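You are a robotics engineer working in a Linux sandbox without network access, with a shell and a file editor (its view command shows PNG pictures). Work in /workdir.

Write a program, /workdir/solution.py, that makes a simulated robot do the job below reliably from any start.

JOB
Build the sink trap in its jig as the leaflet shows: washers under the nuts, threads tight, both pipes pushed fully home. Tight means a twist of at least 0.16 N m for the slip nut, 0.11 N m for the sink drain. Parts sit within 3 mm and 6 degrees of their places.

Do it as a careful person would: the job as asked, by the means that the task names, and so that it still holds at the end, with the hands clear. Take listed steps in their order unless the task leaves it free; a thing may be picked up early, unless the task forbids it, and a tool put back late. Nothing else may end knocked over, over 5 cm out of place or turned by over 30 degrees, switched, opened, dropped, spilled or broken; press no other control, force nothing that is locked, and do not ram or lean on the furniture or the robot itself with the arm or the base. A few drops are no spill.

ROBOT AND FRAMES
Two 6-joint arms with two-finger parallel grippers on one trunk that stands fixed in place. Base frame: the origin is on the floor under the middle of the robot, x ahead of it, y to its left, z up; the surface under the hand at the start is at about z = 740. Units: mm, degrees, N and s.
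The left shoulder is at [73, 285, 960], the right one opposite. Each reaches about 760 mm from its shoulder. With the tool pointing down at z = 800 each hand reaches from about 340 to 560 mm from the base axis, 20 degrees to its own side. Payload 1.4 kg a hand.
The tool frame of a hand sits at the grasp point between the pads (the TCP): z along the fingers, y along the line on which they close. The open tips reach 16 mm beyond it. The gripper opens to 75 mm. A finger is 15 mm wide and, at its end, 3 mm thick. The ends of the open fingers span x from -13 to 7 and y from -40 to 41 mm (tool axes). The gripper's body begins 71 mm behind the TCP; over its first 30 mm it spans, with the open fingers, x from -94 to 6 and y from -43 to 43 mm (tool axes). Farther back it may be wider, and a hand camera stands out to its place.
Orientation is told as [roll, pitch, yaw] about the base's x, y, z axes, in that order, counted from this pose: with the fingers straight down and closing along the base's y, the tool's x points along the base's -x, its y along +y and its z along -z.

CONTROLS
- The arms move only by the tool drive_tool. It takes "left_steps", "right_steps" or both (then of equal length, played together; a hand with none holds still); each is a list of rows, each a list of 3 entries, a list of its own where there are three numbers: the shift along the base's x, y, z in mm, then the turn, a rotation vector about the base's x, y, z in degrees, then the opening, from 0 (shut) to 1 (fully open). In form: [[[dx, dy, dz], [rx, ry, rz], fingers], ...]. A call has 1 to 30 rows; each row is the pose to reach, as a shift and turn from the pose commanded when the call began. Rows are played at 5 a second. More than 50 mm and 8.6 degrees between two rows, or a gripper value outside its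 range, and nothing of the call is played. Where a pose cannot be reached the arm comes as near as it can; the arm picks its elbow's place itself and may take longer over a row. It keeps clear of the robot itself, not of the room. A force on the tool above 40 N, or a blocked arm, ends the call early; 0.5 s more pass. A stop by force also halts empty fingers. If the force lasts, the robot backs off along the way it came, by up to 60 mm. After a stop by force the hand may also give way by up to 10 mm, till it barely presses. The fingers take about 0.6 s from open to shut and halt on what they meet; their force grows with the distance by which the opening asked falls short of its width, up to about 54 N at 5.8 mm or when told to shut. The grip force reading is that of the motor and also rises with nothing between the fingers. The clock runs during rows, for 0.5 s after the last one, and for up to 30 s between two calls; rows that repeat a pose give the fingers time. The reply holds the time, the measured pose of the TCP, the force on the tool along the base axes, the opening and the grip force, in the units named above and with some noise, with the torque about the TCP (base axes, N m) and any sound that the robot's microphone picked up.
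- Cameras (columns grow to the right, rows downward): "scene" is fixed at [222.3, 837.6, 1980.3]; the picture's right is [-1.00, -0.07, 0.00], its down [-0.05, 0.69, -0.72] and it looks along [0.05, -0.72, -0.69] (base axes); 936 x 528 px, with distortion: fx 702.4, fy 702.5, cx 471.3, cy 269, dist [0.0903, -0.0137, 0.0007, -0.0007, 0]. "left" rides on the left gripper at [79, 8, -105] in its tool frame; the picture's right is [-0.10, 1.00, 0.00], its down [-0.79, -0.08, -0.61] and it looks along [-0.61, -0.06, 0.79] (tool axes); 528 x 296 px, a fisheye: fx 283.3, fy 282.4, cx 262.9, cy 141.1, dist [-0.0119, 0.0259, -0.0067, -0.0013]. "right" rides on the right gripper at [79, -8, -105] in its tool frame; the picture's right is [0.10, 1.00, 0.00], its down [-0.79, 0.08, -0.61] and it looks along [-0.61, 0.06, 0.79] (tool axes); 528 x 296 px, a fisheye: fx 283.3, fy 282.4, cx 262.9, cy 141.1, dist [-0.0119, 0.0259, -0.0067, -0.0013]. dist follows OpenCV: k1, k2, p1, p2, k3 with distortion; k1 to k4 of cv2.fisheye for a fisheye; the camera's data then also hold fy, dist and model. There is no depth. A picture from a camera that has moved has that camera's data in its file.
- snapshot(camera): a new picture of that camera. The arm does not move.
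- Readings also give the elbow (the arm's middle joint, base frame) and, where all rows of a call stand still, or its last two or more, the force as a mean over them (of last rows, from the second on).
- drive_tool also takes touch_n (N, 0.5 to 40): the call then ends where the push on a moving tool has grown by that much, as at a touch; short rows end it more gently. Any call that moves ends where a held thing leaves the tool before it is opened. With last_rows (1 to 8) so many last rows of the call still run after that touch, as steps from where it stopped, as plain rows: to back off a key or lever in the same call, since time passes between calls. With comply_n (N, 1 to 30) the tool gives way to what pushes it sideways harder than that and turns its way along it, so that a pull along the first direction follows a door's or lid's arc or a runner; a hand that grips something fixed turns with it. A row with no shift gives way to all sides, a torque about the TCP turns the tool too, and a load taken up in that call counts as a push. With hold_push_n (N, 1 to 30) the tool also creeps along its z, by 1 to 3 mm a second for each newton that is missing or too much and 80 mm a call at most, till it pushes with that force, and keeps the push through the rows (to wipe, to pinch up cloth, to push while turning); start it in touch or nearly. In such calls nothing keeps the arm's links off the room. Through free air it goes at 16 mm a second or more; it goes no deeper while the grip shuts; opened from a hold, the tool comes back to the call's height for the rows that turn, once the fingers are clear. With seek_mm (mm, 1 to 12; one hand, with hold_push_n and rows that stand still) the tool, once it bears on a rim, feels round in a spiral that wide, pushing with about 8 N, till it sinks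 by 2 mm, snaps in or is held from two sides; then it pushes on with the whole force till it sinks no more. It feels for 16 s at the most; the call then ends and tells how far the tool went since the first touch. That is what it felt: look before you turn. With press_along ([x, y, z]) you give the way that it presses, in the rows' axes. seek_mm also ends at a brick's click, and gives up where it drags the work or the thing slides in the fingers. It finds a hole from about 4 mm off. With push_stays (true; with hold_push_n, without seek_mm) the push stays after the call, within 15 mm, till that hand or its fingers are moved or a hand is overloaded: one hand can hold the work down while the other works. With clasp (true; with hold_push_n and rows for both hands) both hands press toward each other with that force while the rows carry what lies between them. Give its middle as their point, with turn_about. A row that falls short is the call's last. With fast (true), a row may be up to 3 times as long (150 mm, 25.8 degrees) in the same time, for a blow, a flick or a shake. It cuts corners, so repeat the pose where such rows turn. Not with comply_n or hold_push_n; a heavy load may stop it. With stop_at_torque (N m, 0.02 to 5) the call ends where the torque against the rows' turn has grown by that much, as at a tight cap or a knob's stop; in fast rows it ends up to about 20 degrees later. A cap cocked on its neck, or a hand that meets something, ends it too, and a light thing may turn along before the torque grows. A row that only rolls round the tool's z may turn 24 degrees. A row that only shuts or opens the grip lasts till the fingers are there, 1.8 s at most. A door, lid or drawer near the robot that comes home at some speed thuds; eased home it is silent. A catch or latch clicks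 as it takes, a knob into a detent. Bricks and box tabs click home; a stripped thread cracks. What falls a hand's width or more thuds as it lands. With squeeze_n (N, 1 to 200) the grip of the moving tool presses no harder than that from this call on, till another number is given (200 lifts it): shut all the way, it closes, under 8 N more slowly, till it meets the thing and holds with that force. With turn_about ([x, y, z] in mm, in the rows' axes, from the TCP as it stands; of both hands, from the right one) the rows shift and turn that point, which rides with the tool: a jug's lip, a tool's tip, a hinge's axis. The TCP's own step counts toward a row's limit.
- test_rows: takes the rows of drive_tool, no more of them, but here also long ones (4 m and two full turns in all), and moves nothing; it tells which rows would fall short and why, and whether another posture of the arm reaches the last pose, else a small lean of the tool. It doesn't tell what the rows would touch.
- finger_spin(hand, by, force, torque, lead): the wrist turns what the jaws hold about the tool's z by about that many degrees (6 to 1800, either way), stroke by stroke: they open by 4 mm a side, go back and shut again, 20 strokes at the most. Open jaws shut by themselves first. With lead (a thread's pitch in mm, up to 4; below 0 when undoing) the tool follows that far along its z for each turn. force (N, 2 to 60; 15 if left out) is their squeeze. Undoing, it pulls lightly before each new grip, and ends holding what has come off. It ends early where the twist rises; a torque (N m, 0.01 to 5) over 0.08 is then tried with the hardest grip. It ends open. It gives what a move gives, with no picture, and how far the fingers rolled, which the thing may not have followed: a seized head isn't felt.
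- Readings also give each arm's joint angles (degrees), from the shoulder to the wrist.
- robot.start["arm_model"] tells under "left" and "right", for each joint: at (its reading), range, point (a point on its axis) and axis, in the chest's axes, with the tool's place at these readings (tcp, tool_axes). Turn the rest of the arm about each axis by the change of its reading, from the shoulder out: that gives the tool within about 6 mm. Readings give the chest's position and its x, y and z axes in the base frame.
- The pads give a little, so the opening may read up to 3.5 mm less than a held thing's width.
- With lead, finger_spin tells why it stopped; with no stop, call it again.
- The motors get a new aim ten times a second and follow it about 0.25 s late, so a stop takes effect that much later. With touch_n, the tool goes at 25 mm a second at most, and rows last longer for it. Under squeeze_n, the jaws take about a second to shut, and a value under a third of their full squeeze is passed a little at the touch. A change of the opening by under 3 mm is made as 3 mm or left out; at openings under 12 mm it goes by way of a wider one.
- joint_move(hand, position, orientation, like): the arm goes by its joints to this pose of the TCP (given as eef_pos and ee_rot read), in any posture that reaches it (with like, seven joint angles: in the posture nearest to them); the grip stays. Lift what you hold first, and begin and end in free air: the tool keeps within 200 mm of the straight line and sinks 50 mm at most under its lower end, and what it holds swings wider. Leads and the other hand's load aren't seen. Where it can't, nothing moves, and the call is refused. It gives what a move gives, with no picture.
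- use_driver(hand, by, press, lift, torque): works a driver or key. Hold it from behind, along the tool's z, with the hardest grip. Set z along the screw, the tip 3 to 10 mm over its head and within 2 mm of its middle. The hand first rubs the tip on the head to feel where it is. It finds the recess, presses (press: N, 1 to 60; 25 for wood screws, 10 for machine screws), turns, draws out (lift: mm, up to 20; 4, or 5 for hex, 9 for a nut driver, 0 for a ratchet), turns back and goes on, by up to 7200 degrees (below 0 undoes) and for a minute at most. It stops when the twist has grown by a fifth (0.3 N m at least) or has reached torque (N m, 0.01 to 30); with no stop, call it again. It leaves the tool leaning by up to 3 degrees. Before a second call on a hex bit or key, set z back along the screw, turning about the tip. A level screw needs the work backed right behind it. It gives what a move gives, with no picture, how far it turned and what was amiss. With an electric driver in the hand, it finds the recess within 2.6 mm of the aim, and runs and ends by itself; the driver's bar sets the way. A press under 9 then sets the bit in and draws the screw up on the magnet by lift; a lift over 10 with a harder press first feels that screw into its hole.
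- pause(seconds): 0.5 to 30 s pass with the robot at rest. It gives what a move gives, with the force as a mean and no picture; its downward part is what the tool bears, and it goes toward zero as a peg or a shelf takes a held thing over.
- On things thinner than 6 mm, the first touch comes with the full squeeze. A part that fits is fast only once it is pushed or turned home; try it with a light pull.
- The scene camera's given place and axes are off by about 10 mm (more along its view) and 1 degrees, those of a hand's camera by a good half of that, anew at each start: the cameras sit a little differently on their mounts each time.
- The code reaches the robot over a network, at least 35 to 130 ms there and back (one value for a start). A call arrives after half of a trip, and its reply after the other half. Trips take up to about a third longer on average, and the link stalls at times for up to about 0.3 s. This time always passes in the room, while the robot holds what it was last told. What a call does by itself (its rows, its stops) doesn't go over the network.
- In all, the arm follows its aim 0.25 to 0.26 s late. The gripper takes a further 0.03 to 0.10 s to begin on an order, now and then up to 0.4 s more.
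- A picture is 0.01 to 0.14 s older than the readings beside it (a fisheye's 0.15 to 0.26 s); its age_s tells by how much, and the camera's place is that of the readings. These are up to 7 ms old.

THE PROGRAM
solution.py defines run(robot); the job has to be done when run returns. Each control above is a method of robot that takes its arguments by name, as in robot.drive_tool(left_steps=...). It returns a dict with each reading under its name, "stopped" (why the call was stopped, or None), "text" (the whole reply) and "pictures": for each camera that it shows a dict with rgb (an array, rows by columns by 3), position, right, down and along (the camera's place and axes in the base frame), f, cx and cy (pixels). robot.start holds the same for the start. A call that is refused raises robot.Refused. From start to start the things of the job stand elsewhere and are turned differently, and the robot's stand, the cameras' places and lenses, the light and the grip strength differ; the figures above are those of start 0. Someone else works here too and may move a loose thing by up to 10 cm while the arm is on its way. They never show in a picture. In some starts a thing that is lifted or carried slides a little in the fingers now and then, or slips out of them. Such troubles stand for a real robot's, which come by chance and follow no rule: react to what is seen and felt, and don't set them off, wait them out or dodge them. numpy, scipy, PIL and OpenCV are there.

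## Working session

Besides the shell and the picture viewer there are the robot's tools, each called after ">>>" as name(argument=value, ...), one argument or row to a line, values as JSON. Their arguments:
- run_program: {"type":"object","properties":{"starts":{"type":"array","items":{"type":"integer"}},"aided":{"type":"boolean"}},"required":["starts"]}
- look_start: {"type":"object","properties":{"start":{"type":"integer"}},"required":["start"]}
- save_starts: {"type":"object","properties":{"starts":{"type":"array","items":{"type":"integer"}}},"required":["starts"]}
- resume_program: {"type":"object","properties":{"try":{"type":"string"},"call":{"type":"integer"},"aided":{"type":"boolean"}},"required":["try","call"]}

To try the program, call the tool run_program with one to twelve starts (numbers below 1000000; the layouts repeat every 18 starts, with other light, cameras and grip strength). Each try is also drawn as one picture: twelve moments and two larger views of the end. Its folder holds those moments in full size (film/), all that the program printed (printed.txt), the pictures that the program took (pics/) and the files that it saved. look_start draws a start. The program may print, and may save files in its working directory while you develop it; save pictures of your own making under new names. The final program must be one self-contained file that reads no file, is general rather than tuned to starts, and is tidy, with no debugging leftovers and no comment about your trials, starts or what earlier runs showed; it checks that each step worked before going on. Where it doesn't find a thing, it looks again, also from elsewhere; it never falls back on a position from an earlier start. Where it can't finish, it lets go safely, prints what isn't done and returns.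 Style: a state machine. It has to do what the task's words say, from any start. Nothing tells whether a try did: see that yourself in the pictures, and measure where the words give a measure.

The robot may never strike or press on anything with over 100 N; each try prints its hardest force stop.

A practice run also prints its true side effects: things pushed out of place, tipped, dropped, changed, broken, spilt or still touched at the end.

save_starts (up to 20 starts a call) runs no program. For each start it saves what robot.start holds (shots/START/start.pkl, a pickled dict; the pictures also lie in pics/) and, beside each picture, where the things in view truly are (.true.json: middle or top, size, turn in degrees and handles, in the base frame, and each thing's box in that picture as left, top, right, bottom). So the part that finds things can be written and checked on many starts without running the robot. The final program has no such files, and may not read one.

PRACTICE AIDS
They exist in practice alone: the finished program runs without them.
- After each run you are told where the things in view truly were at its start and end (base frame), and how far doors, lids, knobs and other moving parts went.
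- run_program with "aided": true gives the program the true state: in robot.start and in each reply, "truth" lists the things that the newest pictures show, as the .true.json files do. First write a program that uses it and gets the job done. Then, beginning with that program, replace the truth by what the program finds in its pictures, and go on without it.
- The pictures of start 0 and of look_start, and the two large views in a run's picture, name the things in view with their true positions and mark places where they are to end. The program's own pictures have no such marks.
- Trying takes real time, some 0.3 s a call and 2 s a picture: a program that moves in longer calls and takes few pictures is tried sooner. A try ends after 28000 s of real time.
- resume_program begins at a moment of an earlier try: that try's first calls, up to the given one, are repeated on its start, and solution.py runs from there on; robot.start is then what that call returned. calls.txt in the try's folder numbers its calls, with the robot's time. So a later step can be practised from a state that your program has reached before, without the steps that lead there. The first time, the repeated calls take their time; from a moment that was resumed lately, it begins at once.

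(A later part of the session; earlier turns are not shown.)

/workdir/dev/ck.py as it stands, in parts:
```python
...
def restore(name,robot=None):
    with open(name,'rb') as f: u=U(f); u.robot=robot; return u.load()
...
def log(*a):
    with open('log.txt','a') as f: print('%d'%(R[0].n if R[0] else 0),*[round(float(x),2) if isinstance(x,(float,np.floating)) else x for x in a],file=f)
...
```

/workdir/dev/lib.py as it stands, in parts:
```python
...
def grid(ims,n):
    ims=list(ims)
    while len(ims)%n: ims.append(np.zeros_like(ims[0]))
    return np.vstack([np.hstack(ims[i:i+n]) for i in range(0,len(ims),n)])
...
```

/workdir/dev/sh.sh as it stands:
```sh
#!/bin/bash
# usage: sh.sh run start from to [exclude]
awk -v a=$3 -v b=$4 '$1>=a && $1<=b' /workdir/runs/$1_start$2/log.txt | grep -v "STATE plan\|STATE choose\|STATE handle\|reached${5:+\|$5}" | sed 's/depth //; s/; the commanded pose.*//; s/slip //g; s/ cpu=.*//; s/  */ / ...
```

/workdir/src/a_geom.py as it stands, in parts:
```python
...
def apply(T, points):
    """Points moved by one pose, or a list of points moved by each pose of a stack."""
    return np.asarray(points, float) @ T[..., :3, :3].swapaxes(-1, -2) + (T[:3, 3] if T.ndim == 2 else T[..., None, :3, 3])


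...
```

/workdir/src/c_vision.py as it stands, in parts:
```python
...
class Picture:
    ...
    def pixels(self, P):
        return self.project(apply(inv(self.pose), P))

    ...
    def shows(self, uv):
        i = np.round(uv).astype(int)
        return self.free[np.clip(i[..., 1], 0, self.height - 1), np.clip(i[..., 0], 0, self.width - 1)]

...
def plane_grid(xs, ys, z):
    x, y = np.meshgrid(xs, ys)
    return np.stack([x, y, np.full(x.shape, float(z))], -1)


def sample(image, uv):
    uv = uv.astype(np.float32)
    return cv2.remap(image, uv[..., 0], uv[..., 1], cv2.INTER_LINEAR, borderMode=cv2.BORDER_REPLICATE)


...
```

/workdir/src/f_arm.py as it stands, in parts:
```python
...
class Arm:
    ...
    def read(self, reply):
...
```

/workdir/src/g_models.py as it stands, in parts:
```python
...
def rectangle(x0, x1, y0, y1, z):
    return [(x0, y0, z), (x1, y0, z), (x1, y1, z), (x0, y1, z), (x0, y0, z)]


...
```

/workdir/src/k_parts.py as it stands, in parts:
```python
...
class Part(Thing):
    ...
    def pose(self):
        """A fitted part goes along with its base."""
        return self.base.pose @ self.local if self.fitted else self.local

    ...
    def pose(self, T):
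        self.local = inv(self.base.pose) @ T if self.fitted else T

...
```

```bash
cd /workdir/dev; W=260 bash sh.sh 066 46 1530 1548 "advance" | sed 's/jig.*gasket [0-9./]* drain/.. drain/; s/drift \[[^]]*\]//' | cut -c1-170; grep -h "EXAMINED strainer" ../runs/06[56]_*/log.txt | sed 's/bend \[[^]]*\]//' | awk '{print $4,$5,$6,$10,$12}' | tr '\n' ';'; ls ../runs/066_start46/g | awk -F. '$1>=1535 && $1<=1548' | grep jpg | tr '\n' ' '
```

```text
1533 #gauge r .. drain 0.76/195 strainer 0.81/91  strainer [ 0.1 -0. 0. -0. -0.1 0.1] drain [-0. -0
1533 look -4.7 side 1.5 tilt 1.6 F [-1. -0. -0.] roll 3.7
1541 #gauge r .. drain 0.80/199 strainer 0.74/95  strainer [-0.8 1.6 -0.4 5.9 0.2 -0. ] drain [-0
1543 #gauge r .. drain 0.79/175 strainer 0.72/80  strainer [ 0.2 0.5 -0.2 0.2 -0. -0. ] drain [-0.
1543 released 0.72 [-0.3 3.3 -0.3 4.8 1.9 -0. ] strainer 504 -195 973 y161 t4
1543 STATE examine strainer t=2718
1545 #gauge r .. drain 0.80/172 strainer 0.68/79  strainer [ 0.4 1. 0.5 2.6 -1.2 -0. ] drain [-0. -0
1545 #watched 1 [ 0.1 4.2 0.2 7.4 0.7 -0. ]
1547 #gauge r .. drain 0.68/171 strainer 0.55/84  strainer [ 0.3 0. 0.4 1.5 -0.6 0. ] drain [
1547 #watched 2 [0.4 4.2 0.6 9. 0. 0. ]
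1547 EXAMINED strainer -0.6 4.2 9.0 bend [-4.1 1.6 0.8 2.2 3.7 -0.2] strainer 504 -195 973 y161 t4
1547 STATE take_out strainer t=2726
1547 grasp 325.21 right 32.82 12.6 0
0.3 4.3 7.4 969 t3;1.2 1.0 2.1 969 t3;1.7 3.0 3.1 968 t4;0.7 0.8 1.9 968 t4;1.6 2.0 1.2 972 t4;1.2 1.9 1.0 967 t5;0.5 0.9 1.9 972 t3;-2.2 2.2 4.3 971 t1;1.0 1.2 2.3 973 t4;-0.6 4.2 9.0 973 t4;-1.0 4.1 9.3 973 t4;1.6 1.9 1.6 972 t4;2.0 2.3 1.0 967 t5;1.2 1.6 1.8 967 t5;0.9 0.5 2.5 973 t4;0.3 2.6 4.3 967 t5;1.9 1.7 2.6 972 t3;1.4 1.8 2.2 973 t4;0.7 1.0 1.9 971 t2;0.5 0.3 2.1 969 t3;1541.jpg 1543.jpg 1545.jpg 1547.jpg 
```

```bash
cd /workdir/dev; cat > t2.py <<'E'
import glob,re
for d in sorted(glob.glob('/workdir/runs/06[56]_*')):
    L=open(d+'/log.txt').read().split('\n'); last=''; out=[]
    for i,l in enumerate(L):
        if 'STATE drop_in slip washer' in l:
            j=next((k for k in range(i+1,len(L)) if 'STATE' in L[k]),None)
            if j is None or 'examine' not in L[j]: continue
            m=[x for x in L[i:j] if ' depth ' in x][-1]; e=next((x for x in L[j:j+14] if 'EXAMINED' in x),None)
            if e: out.append('%s>%s'%(' '.join(re.findall(r'(?:depth|side|tilt) ([-\d.]+)',m)),' '.join(e.split()[4:7])))
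    print(d[-11:],' | '.join(out))
E
python t2.py; sed -n 90,140p ck.py
```

```text
065_start28 0.9 0.1 1.1>1.1 0.7 0.4 | 0.2 0.6 3.0>1.4 0.4 0.0
065_start29 0.9 0.3 2.3>1.7 0.3 0.1 | 0.0 0.1 1.9>1.7 0.3 0.4
065_start30 1.0 0.7 2.6>0.7 0.3 0.2 | 0.4 0.3 2.2>1.3 0.4 0.5
065_start31 1.0 0.7 0.8>1.3 0.4 0.7 | 0.1 0.7 2.4>1.0 0.8 0.1
065_start35 0.3 0.9 2.8>1.0 0.3 1.1 | 1.1 0.8 1.0>1.1 0.6 0.6
065_start36 0.5 0.6 1.2>0.8 0.2 0.2 | 1.2 0.6 0.5>1.1 0.8 1.2
065_start37 -0.2 0.4 0.9>1.1 0.3 0.4 | 1.8 1.8 2.1>2.5 1.0 1.0
065_start38 0.1 1.3 7.7>0.4 1.8 9.7 | 0.2 0.7 1.2>1.2 0.3 0.5 | -0.7 0.2 1.6>1.4 0.4 0.6
065_start39 0.0 0.5 6.0>1.0 1.7 9.7 | 3.1 0.7 3.1>2.4 0.6 1.0 | 1.3 1.0 1.7>1.5 0.3 0.3
065_start40 -0.5 1.4 2.8>2.8 1.0 0.8 | 0.5 0.7 8.5>0.6 1.4 7.5 | 0.8 1.2 2.7>1.7 1.2 0.7
065_start42 0.1 0.7 1.1>1.8 0.4 0.1 | 0.3 0.7 2.2>2.0 0.6 0.4
065_start44 0.2 0.6 0.6>1.5 0.6 0.7 | 0.9 1.0 1.7>1.7 0.1 0.3
066_start45 0.8 0.2 2.1>1.5 0.1 0.2 | 1.0 0.4 2.4>1.1 0.1 0.2
066_start46 1.4 0.8 0.3>1.3 0.8 3.2 | 0.3 0.5 4.6>0.9 1.2 4.8
066_start47 0.6 0.8 7.7>0.9 1.5 8.6 | 0.6 0.8 6.1>1.8 0.1 1.0
066_start48 0.1 0.9 3.2>1.5 0.3 0.3 | 1.4 1.2 1.9>1.7 0.3 0.6
066_start49 0.1 1.5 7.9>1.1 1.7 9.8 | -0.1 1.0 2.3>1.7 0.2 0.8 | 1.6 1.5 6.0>1.9 1.0 6.7
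066_start50 -0.1 1.0 1.9>1.3 0.3 0.1 | 2.0 1.1 0.2>1.6 0.6 0.2
066_start51 -0.1 1.5 1.2>1.5 0.1 0.1 | 1.7 0.8 7.8>1.1 0.8 8.7 | 0.3 0.8 4.1>1.9 0.2 0.9
066_start52 -0.5 1.8 2.2>1.1 0.5 0.1 | 0.4 0.8 2.1>1.3 0.7 0.7
066_start53 0.7 0.6 1.9>1.0 0.7 0.3 | 1.3 0.5 1.4>0.9 0.7 0.7
066_start54 1.2 0.5 1.4>1.1 0.6 0.2 | 0.1 0.7 2.2>1.2 0.5 0.6
066_start55 0.4 1.0 2.7>1.8 0.9 1.3 | 1.7 0.7 2.0>1.2 0.6 3.7
066_start56 1.0 0.4 1.9>1.3 0.5 0.3 | 0.6 0.4 1.4>1.2 0.5 0.2
    """force and torque that the tool exerts, from the leads"""
    J=a.links.jacobian(a.joints(),point); A=np.hstack([np.degrees(J[:3].T)/1000,J[3:].T])
    return np.linalg.solve(A,STIFFNESS*(a.command-a.q-a.balance(a.q)-way*a.band(a.q)))

def tru(part):
    """true centre, yaw, tilt of the nearest thing of this name; and the believed one"""
    key=part.name.split()[-1]; c=[t for t in (R[0].truth or []) if t['name'].split()[-1]==key]
    if not c: return 'unseen'
    ref=apply(part.goal(),part.shape.middle) if isinstance(part,Part) else part.middle
    t=min(c,key=lambda t:norm(np.array(t['centre'])-ref)); return '%s %s y%d t%d'%(key,' '.join('%d'%x for x in t['centre']),t['yaw'],t['tilt'])
def lead_read(a):
    r=R[0].last; J=a.links.jacobian(a.q,a.links.tool(a.q)[:3,3])
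    return -(np.degrees(np.array(r[a.name+'_contact_force'])@J[:3])/1000+np.array(r[a.name+'_torque'])@J[3:])/STIFFNESS

NOTES.update(released=lambda m,s:log('  released',s,fit_state(m.part),tru(m.part)))
def auto(robot,run):
    """the checkpoint of that run whose time is the robot's"""
    t=robot.start.get('time',0); best=None
    for d in glob.glob('/workdir/runs/%s*'%run):
        if not os.path.exists(d+'/calls.txt') or os.path.abspath(d)==os.getcwd(): continue
        for l in open(d+'/calls.txt'):
            w=l.split()
            if len(w)>2 and w[0].isdigit() and abs(float(w[1])-t)<.3 and glob.glob('%s/ck_%s_*'%(d,w[0])): best=(os.path.basename(d),int(w[0]))
    return best

class Halt(BaseException): pass
UNTIL=[None]
def n_state(job,state):
    name=state.__name__; checkpoint(job,name)
    log('STATE',name,job.part.name if job.part else '','t=%.0f cpu=%.0f'%(R[0].last.get('time',0),time.process_time()))
    if UNTIL[0] and UNTIL[0](job,name): raise Halt
def n_stock(b):
    log('STOCK',' '.join('%s:%s'%(p.name.split()[-1][:5],'?' if p.pose is None else '%d,%d,%d/%d'%(*p.middle,angle_between(p.pose[:3,2],UP))) for p in [b.board]+b.parts if not getattr(p,'fitted',0)))
NOTES.update(state=n_state,stock=n_stock,watched=lambda p,n:log('#watched',n,fit_state(p)),
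    examined=lambda p:log('EXAMINED',p.name,'%.1f %.1f %.1f'%p.misfit(),'bend',fit_state(p.base if 0 else next(q for q in [p,getattr(p,'base',0),getattr(p.base,'base',0),getattr(getattr(p.base,'base',0),'base',0)] if q.name=='trap bend')),tru(p)))
def drive(robot,ck=None,until=None,state=None,prepare=None):
    job,first=begin(robot,ck); UNTIL[0]=until
    if prepare: prepare(job)
    try: job.run(getattr(job,state) if state else first)
    except Halt: log('HALT')
    except Exception: log('CRASH',traceback.format_exc(-4))
    return job
```

```bash
cd /workdir/dev; cat > t2.py <<'E'
import glob,re
for d in sorted(glob.glob('/workdir/runs/066_*')+glob.glob('/workdir/runs/065_start3[89]')):
    L=open(d+'/log.txt').read().split('\n')
    for i,l in enumerate(L):
        if 'STATE drop_in slip washer' in l:
            j=next((k for k in range(i+1,len(L)) if 'STATE' in L[k]),None)
            if j is None or 'examine' not in L[j]: continue
            ms=[x for x in L[i:j] if ' depth ' in x]
            if float(re.findall(r'tilt ([-\d.]+)',ms[-1])[0])>5:
                s=[]
                for x in L[i:j]:
                    if ' depth ' in x: s.append(x.split()[1][0]+':'+'/'.join(re.findall(r'(?:depth|side|tilt) ([-\d.]+)',x)))
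                    elif '#gauge' in x and s: s.append('ry'+re.findall(r'washer \[([^]]*)\]',x)[0].split()[4])
                print(d[-11:],' '.join(s[-13:-2]))
E
python t2.py
```

```text
065_start38 l:-10.1/1.6/1.0 ry-0.2 l:-5.5/1.4/1.1 ry0.1 l:-7.8/0.4/1.2 a:-4.2/1.5/1.2 a:1.5/1.8/2.3 ry4.4 l:0.1/1.3/7.7
065_start39 l:-10.6/0.7/1.2 ry-0.2 l:-6.6/1.0/1.5 ry-0.3 l:-5.4/1.0/1.4 ry-0.1 l:-5.6/0.8/1.3 a:-1.5/0.4/1.8 a:1.1/0.4/2.1 ry3.4 l:0.0/0.5/6.0
066_start47 l:-10.3/1.2/0.9 ry0.7 l:-6.9/0.8/1.7 ry0.3 l:-6.7/0.3/2.1 a:-1.7/0.3/2.7 a:2.2/0.5/2.9 ry4.9 l:0.6/0.8/7.7
066_start47 l:-10.9/0.9/1.3 ry-0. l:-6.9/0.8/1.4 ry0. l:-7.0/0.5/1.5 a:-5.3/1.4/1.4 a:-0.7/1.4/1.7 a:1.7/0.8/2.1 ry3.8 l:0.6/0.8/6.1
066_start49 l:-9.3/0.5/0.2 ry-0. l:-6.0/0.9/0.9 ry0.1 l:-6.0/0.7/1.1 a:1.1/1.6/2.0 ry5.8 l:0.1/1.5/7.9
066_start49 ry-0.4 l:-6.8/1.2/1.1 ry-0.1 l:-7.0/0.8/0.8 ry-0.1 l:-6.5/0.9/0.9 a:0.1/0.9/1.4 a:0.3/0.6/1.3 ry4.1 l:-0.3/1.1/5.8 a:1.6/1.5/6.0
066_start51 l:-6.2/0.3/1.7 a:-5.1/0.3/1.8 a:-4.6/1.9/1.4 a:-2.9/1.1/1.8 a:-2.8/0.5/1.8 a:-1.3/0.4/2.0 a:-0.7/1.7/1.5 a:-0.4/1.3/1.6 a:3.1/2.2/2.1 ry2.2 l:1.7/0.8/7.8
```

```bash
cd /workdir/dev; grep -n "STATE inspect" ../runs/066_start54/log.txt | head -2; awk '/STATE inspect/{n++} n>=1 && n<=2' ../runs/066_start54/log.txt | grep -v "#gauge\|#watched" | sed 's/ cpu=.*//; s/  */ /g' | cut -c1-130 | head -40; for s in 45 46 48 50 51 52 53 54 55 56; do echo $s $(grep -c "STATE stand_upright" ../runs/066_start$s/log.txt) $(grep "EXAMINED trap bend\|EXAMINED wall arm" ../runs/066_start$s/log.txt | tail -2 | sed 's/.*EXAMINED//; s/  */ /g' | cut -c1-95); done
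```

```text
683:1219 STATE inspect strainer t=2241 cpu=200
706:1258 STATE inspect trap bend t=2315 cpu=215
1219 STATE inspect strainer t=2241
1225 EXAMINED trap bend 0.5 0.9 4.5 bend [-5.3 0.3 -0.3 0.5 4.4 -0.8] bend 343 -449 817 y-136 t4
1232 EXAMINED wall arm -0.5 0.1 1.8 bend [-4.6 -0.4 -0.3 -0. 3.9 -0.6] arm 263 -530 871 y-134 t4
1232 STATE stand_upright trap bend t=2274
1232 grasp 309.73 right 15.15 58 0
1243 roll -3.9 3.94
1249 roll -0.98 1.01
1255 roll -0.66 0.67
1258 STATE inspect trap bend t=2315
1263 EXAMINED trap bend 0.0 0.3 1.0 bend [-0.9 -0.2 -0. 0.1 0.8 -0.6] bend 343 -449 817 y-135 t1
1269 EXAMINED wall arm -0.5 0.1 2.0 bend [-1.2 -0.6 0. -0.4 1.2 -0.5] arm 266 -529 878 y-134 t1
1269 STATE stand_upright trap bend t=2342
1269 grasp 309.29 right 14.41 58 0
1281 roll -1.33 1.33
1286 roll -0.34 0.47
45 4 trap bend -0.4 0.6 1.9 bend [-1.7 -0.1 0.4 0.5 1.7 -0.5] bend 510 -225 817 y-91 t2 wall arm 0.2 0.5 1.6 bend [-1.8 0.3 0.5 0.8 1.8 -0.5] arm 510 -336 877 y-89 t2
46 1 trap bend 0.0 0.9 1.9 bend [-1.2 0.4 -0. 1.3 1.4 -0.1] bend 510 -225 817 y-90 t2 wall arm -0.3 0.2 0.7 bend [-1.2 1.6 0.1 2.1 1.3 -0.4] arm 507 -336 877 y-91 t2
48 1 trap bend 0.0 0.5 0.9 bend [ 0.2 -0.7 -0. -0.3 0.1 -0.8] bend 510 -26 817 y-90 t0 wall arm 0.2 0.3 0.8 bend [ 0.4 -0.3 0. -0.3 0.3 -0.4] arm 510 -135 880 y-91 t0
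50 1 trap bend -0.0 0.7 1.0 bend [ 0.9 -0.1 0. 0.6 -0.7 -0.3] bend 510 -25 817 y-90 t1 wall arm -0.1 0.2 0.7 bend [ 1. 0.2 0. 0.4 -0.5 -0.5] arm 508 -134 882 y-91 t1
51 1 trap bend 0.2 0.3 1.4 bend [-1.1 0.5 -0.2 0.8 1.1 -0.5] bend 510 -25 817 y-90 t1 wall arm -0.4 0.2 0.7 bend [-1.5 0.5 -0.1 0.8 1.2 -0.3] arm 509 -136 878 y-90 t1
52 1 trap bend 0.2 0.3 1.2 bend [-0.2 -1. -0.2 -1.1 0.4 -0.3] bend 510 25 817 y-90 t1 wall arm -0.2 0.2 0.8 bend [ 0.3 -1. -0.2 -1.1 0.4 -0.1] arm 512 -85 879 y-90 t1
53 1 trap bend 0.5 0.2 1.3 bend [-1.3 0.2 -0.5 0. 1.2 -0.4] bend 378 -414 817 y-135 t1 wall arm -0.6 0.1 1.1 bend [-0.9 -0.2 -0.4 -0.5 1.1 -0.2] arm 301 -493 878 y-134 t1
54 5 trap bend 0.2 0.1 0.8 bend [-0.4 -0.5 -0.2 -0.5 0.5 -0.5] bend 343 -449 817 y-135 t1 wall arm -0.5 0.1 1.7 bend [-0.7 -1.2 -0.2 -1. 0.7 -0.3] arm 267 -529 879 y-134 t1
55 0 trap bend 0.1 0.6 2.4 bend [-1.4 1.3 -0.1 1.9 1.4 -0.2] bend 510 -25 817 y-90 t2 wall arm -0.4 0.2 0.9 bend [-1.4 1.6 -0.2 2.1 1.4 -0.1] arm 508 -136 877 y-90 t2
56 2 trap bend -0.2 0.5 1.0 bend [ 0.3 -1.3 0.2 -0.9 0. -0.4] bend 510 75 817 y-90 t1 wall arm 0.4 0.6 0.8 bend [ 0.9 -1. 0.1 -0.9 0.2 0.1] arm 512 -35 879 y-90 t1
```

```bash
cd /workdir/dev; grep "spotted" ../runs/06[56]_*/log.txt | sed 's/.*runs\///; s/\/log.txt:/ /' | awk '{for(i=1;i<=NF;i++) if($i ~ /^-?[0-9]\.[0-9]*$/){ if($i<0.52) print; break}}' | sed 's/  */ /g' | cut -c1-100; grep -B3 "not where it should be" ../runs/066_start{52,55,45}/log.txt | grep -v STATE | sed 's/.*runs\///; s/\/log.txt./ /; s/  */ /g' | cut -c1-140
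```

```text
065_start39 718 spotted wall arm 0.0 [0. 0. 0. 0. 0. 0.]
065_start44 981 spotted wall flange 0.48 [-4.9 0.2 0.1 3.9 -0.9 -6.2]
065_start44 1011 spotted wall flange 0.37 [-4.4 3.1 -1.4 1.1 3.4 0.3]
066_start45 268 spotted sink drain 0.0 [0. 0. 0. 0. 0. 0.]
066_start46 1130 spotted sink drain 0.49 [-0.2 2.4 -4.3 -0.3 3. -0.1]
066_start46 1241 spotted sink drain -0.01 [0. 0. 0. 0. 0. 0.]
066_start47 908 spotted tailpiece 0.26 [-4.2 -7.3 0.1 -4.7 -0.1 4.8]
066_start47 1021 spotted tailpiece 0.44 [-1.6 6.7 3.1 0.5 0. 0.3]
066_start47 1124 spotted tailpiece 0.24 [-4.6 -7.2 -0.3 -4.3 -0. 3. ]
066_start47 1233 spotted tailpiece 0.49 [-5.4 5.4 2.1 0.3 -0. 0.2]
066_start47 1405 spotted wall arm 0.39 [-1.6 1.9 3.5 -1.4 0.5 -4. ]
066_start52 787 spotted wall arm 0.0 [0. 0. 0. 0. 0. 0.]
066_start55 446 spotted slip nut 0.0 [0. 0. 0. 0. 0. 0.]
066_start52 782 PLAN wall arm pick r z75 t15 j3=93 o22 | pass>l z75 | place l z75 t76 j3=114 o22
066_start52 787 spotted wall arm 0.0 [0. 0. 0. 0. 0. 0.]
066_start52 787 TROUBLE the wall arm is not where it should be
--
066_start55 440 PLAN slip nut pick r z16 t30 j3=100 o22 | place r z16 t29 j3=82 o22
066_start55 446 spotted slip nut 0.0 [0. 0. 0. 0. 0. 0.]
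066_start55 446 TROUBLE the slip nut is not where it should be
--
066_start45 263 PLAN sink drain pick r z38 t0 j3=114 o17 | put r z38 t0 j3=98 o17
066_start45 268 spotted sink drain 0.0 [0. 0. 0. 0. 0. 0.]
066_start45 268 TROUBLE the sink drain is not where it should be
```

```bash
cd /workdir/dev; cat slips.py | head -30; python slips.py 2>&1 | tail -24 | cut -c1-200
```

```text
from ck import *
for d in sorted(glob.glob('/workdir/runs/0[56][0-9]_start*')):
    if not os.path.exists(d+'/log.txt'): continue
    L=[l.rstrip() for l in open(d+'/log.txt')]; T={}
    for l in open(d+'/calls.txt'):
        w=l.split()
        if w and w[0].isdigit(): T[int(w[0])]=float(w[1])
    closed=None; state=''
    for i,l in enumerate(L):
        w=l.split()
        if len(w)<2 or not w[0].isdigit(): continue
        if w[1]=='closed': closed=int(w[0])
        if w[1]=='STATE': state=' '.join(w[2:-2])
        if 'left the tool' in l and closed:
            n=int(w[0]); f=glob.glob(f'{d}/ck_{n}_recover.pkl'); at=''
            if f:
                try:
                    job,_=restore(f[0]); a=job.bench.arms['right' in l]; at=apply(a.tool(),PAD).round()
                except Exception as e: at='?'
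            nxt=[x for x in L[i:] if 'STOCK' in x][:1]; key=state.split()[-1][:5]
            found=[t for t in nxt[0].split() if t.startswith(key)] if nxt else ''
            print(d[-11:],n,state,'dt %.0f'%(T.get(n,0)-T.get(closed,0)),l.split('row')[1][:3],at,found)
059_start25 623 tighten slip nut dt 409  16 [472. 136. 881.] 
059_start25 643 tighten slip nut dt 446  22 [508. 100. 896.] 
059_start25 665 tighten slip nut dt 492  21 [527. 117. 888.] 
059_start25 666 recover slip nut dt 492  1   
059_start25 682 tighten slip nut dt 524  22 [506.  91. 887.] 
059_start25 701 tighten slip nut dt 560  25 [523. 102. 885.] 
059_start26 632 bring tailpiece dt 5  6  [ 399. -449.  876.] ['tailp:405,-454,755/90']
059_start26 732 bring tailpiece dt 5  1  [ 420. -447.  863.] ['tailp:438,-442,755/89']
063_start28 476 handle slip nut dt 13  23 [343. 134. 787.] ['nut:367,137,750/0', 'nut:528,144,750/0']
063_start35 616 tighten slip nut dt 229  9  [ 342. -466.  870.] 
063_start35 640 tighten slip nut dt 271  9  [ 364. -448.  869.] 
063_start35 695 tighten slip nut dt 361  5  [ 349. -468.  866.] 
063_start36 471 tighten slip nut dt 209  4  [ 367. -463.  887.] ['nut:294,-306,766/82']
065_start28 480 handle slip nut dt 2  7  [527. 148. 787.] ['nut:523,138,750/0']
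065_start37 420 tighten slip nut dt 207  11 [512.  21. 874.] 
065_start39 1013 bring wall flange dt 23  7  [ 506. -202.  905.] ['flang:597,-182,748/179']
065_start40 277 recover slip washer dt 75  6   ['washe:?', 'washe:454,-109,766/0']
065_start40 1106 bring wall flange dt 18  13 [ 508. -166.  906.] ['flang:656,-186,748/179']
065_start40 1278 bring gasket dt 10  10 [ 567.   11. 1017.] ['gaske:547,-67,744/0']
066_start47 383 drop_in slip washer dt 80  2  [ 524. -106.  905.] ['washe:?', 'washe:372,-391,766/0']
066_start47 384 recover slip washer dt 80  1   ['washe:?', 'washe:372,-391,766/0']
066_start47 1323 handle wall arm dt 7  13 [ 590. -702.  998.] ['arm:775,-346,766/89']
066_start51 985 bring wall flange dt 19  7  [ 558. -374. 1027.] ['flang:661,-111,748/0']
066_start54 148 handle trap bend dt 2  7  [ 410. -249.  800.] ['bend:400,-303,760/87']
```

```bash
cd /workdir/dev; cat > t1.py <<'E'
from ck import *
ims=[]
for s in (47,48,54,56):
    job,_=restore(glob.glob(f'/workdir/runs/066_start{s}/ck_*_take_stock.pkl')[0]); b=job.bench
    pts=apply(b.jig.pose,plane_grid(np.arange(-900,901,6.),np.arange(-600,601,6.),0)); acc=0;w=1e-9
    for p in b.pictures:
        uv=p.pixels(pts); ok=p.shows(uv)*(1e5/np.sum((pts-p.pose[:3,3])**2,-1))**2
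        acc=acc+ok[...,None]*sample(p.rgb,uv); w=w+ok[...,None]
    im=(acc/w).astype(np.uint8)[::-1,:,::-1].copy(); cv2.rectangle(im,(150-97,100-55),(150+97,100+55),(0,0,255),1); ims.append(cv2.resize(im,None,fx=1.6,fy=1.6))
cv2.imwrite('v.png',grid(ims,2))
E
python t1.py
```

```text
(no output)
```

View /workdir/dev/v.png

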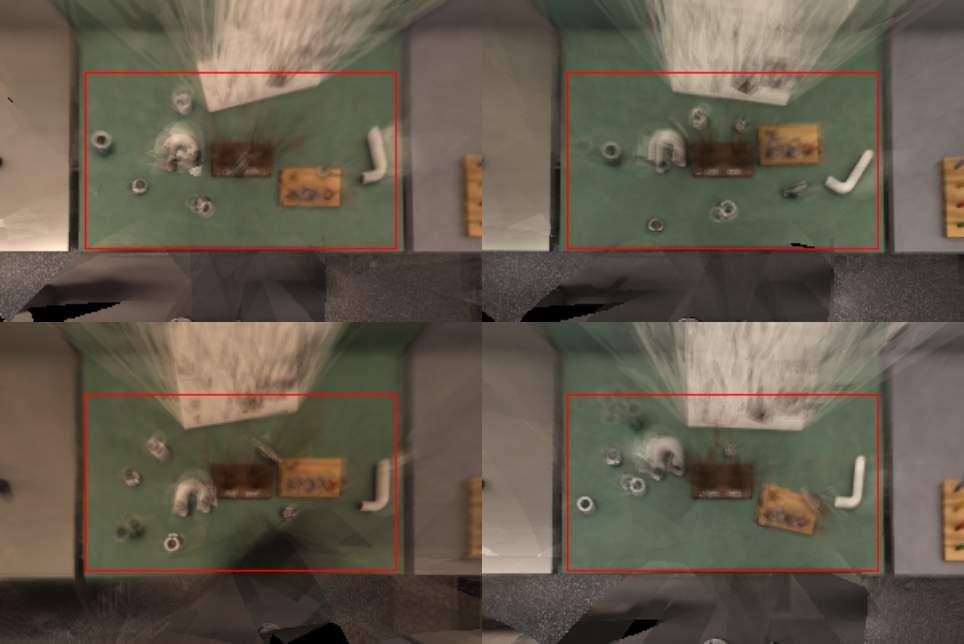

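```bash
cd /workdir/dev; W=150 bash sh.sh 066 45 140 170 "#gauge\|STOCK" | head -12; echo; W=130 bash sh.sh 066 55 690 722 "#gauge\|advance" | head -22; echo; W=400 bash sh.sh 066 56 715 752 "advance" | sed 's/jig.*nut [0-9./]* tail/.. tail/; s/drift.*//' | cut -c1-130 | head -30
```

```text
159 closed 56.3 58 55.9
161 PLAN sink drain None
161 STATE make_room sink drain t=354
161 path left 2 22.0 0.12
166 TROUBLE the sink drain was held awkwardly
166 STATE recover sink drain t=372
168 STATE search sink drain t=375

698 look -39.6 side 1.9 tilt 13.1 F [ 0. 0. -2.] roll 3.8
707 look -41.3 side 0.3 tilt 12.5 F [ 2. 4. -0.] roll 3.7
709 look -34.1 side 1.4 tilt 12.4 F [ 2. 3. -0.] roll 3.5
709 TROUBLE the right arm cannot reach that far
709 STATE recover tailpiece t=1342
712 PLAN tailpiece place r z72 t49 j3=63 o22
712 STATE bring tailpiece t=1346
715 look -47.7 side 0.4 tilt 2.0 F [3. 6. 0.] roll 1.5
715 STATE insert tailpiece t=1351
721 look -42.2 side 0.9 tilt 12.3 F [ 1. 2. -1.] roll 2.5

722 #gauge l .. tailpiece 0.75/254 arm 0.97/71 
726 #gauge l .. tailpiece 0.58/259 arm 1.00/18 
729 #gauge l .. tailpiece 0.51/134 arm 0.00/0 
729 TROUBLE the wall arm is not to be seen between the fingers
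729 STATE recover wall arm t=1283
731 STATE examine wall arm t=1287
734 #gauge l .. tailpiece 0.89/131 arm 0.79/148 
734 #watched 1 [-0.7 -0.3 -0.9 -2.1 0.1 -0.6]
737 #gauge l .. tailpiece 0.00/0 arm 0.95/137 
737 #watched 2 [-0.8 0.1 -0.3 -1. 1. -0.8]
737 EXAMINED wall arm 0.3 0.7 1.6 bend [-2.5 1.6 -0.1 2. 2.7 0.1] arm 507 -38 873 y-91 t4
737 STATE push_home wall arm t=1304
737 grasp 427.39 left 26.25 32.0 0
741 #gauge l .. tailpiece 0.48/243 arm 0.96/78 
746 #gauge l .. tailpiece 0.35/259 arm 1.00/19 
749 #gauge l .. tailpiece 0.51/139 arm 0.00/0 
749 TROUBLE the wall arm is not to be seen between the fingers
749 STATE recover wall arm t=1319
751 STATE examine wall arm t=1323
```

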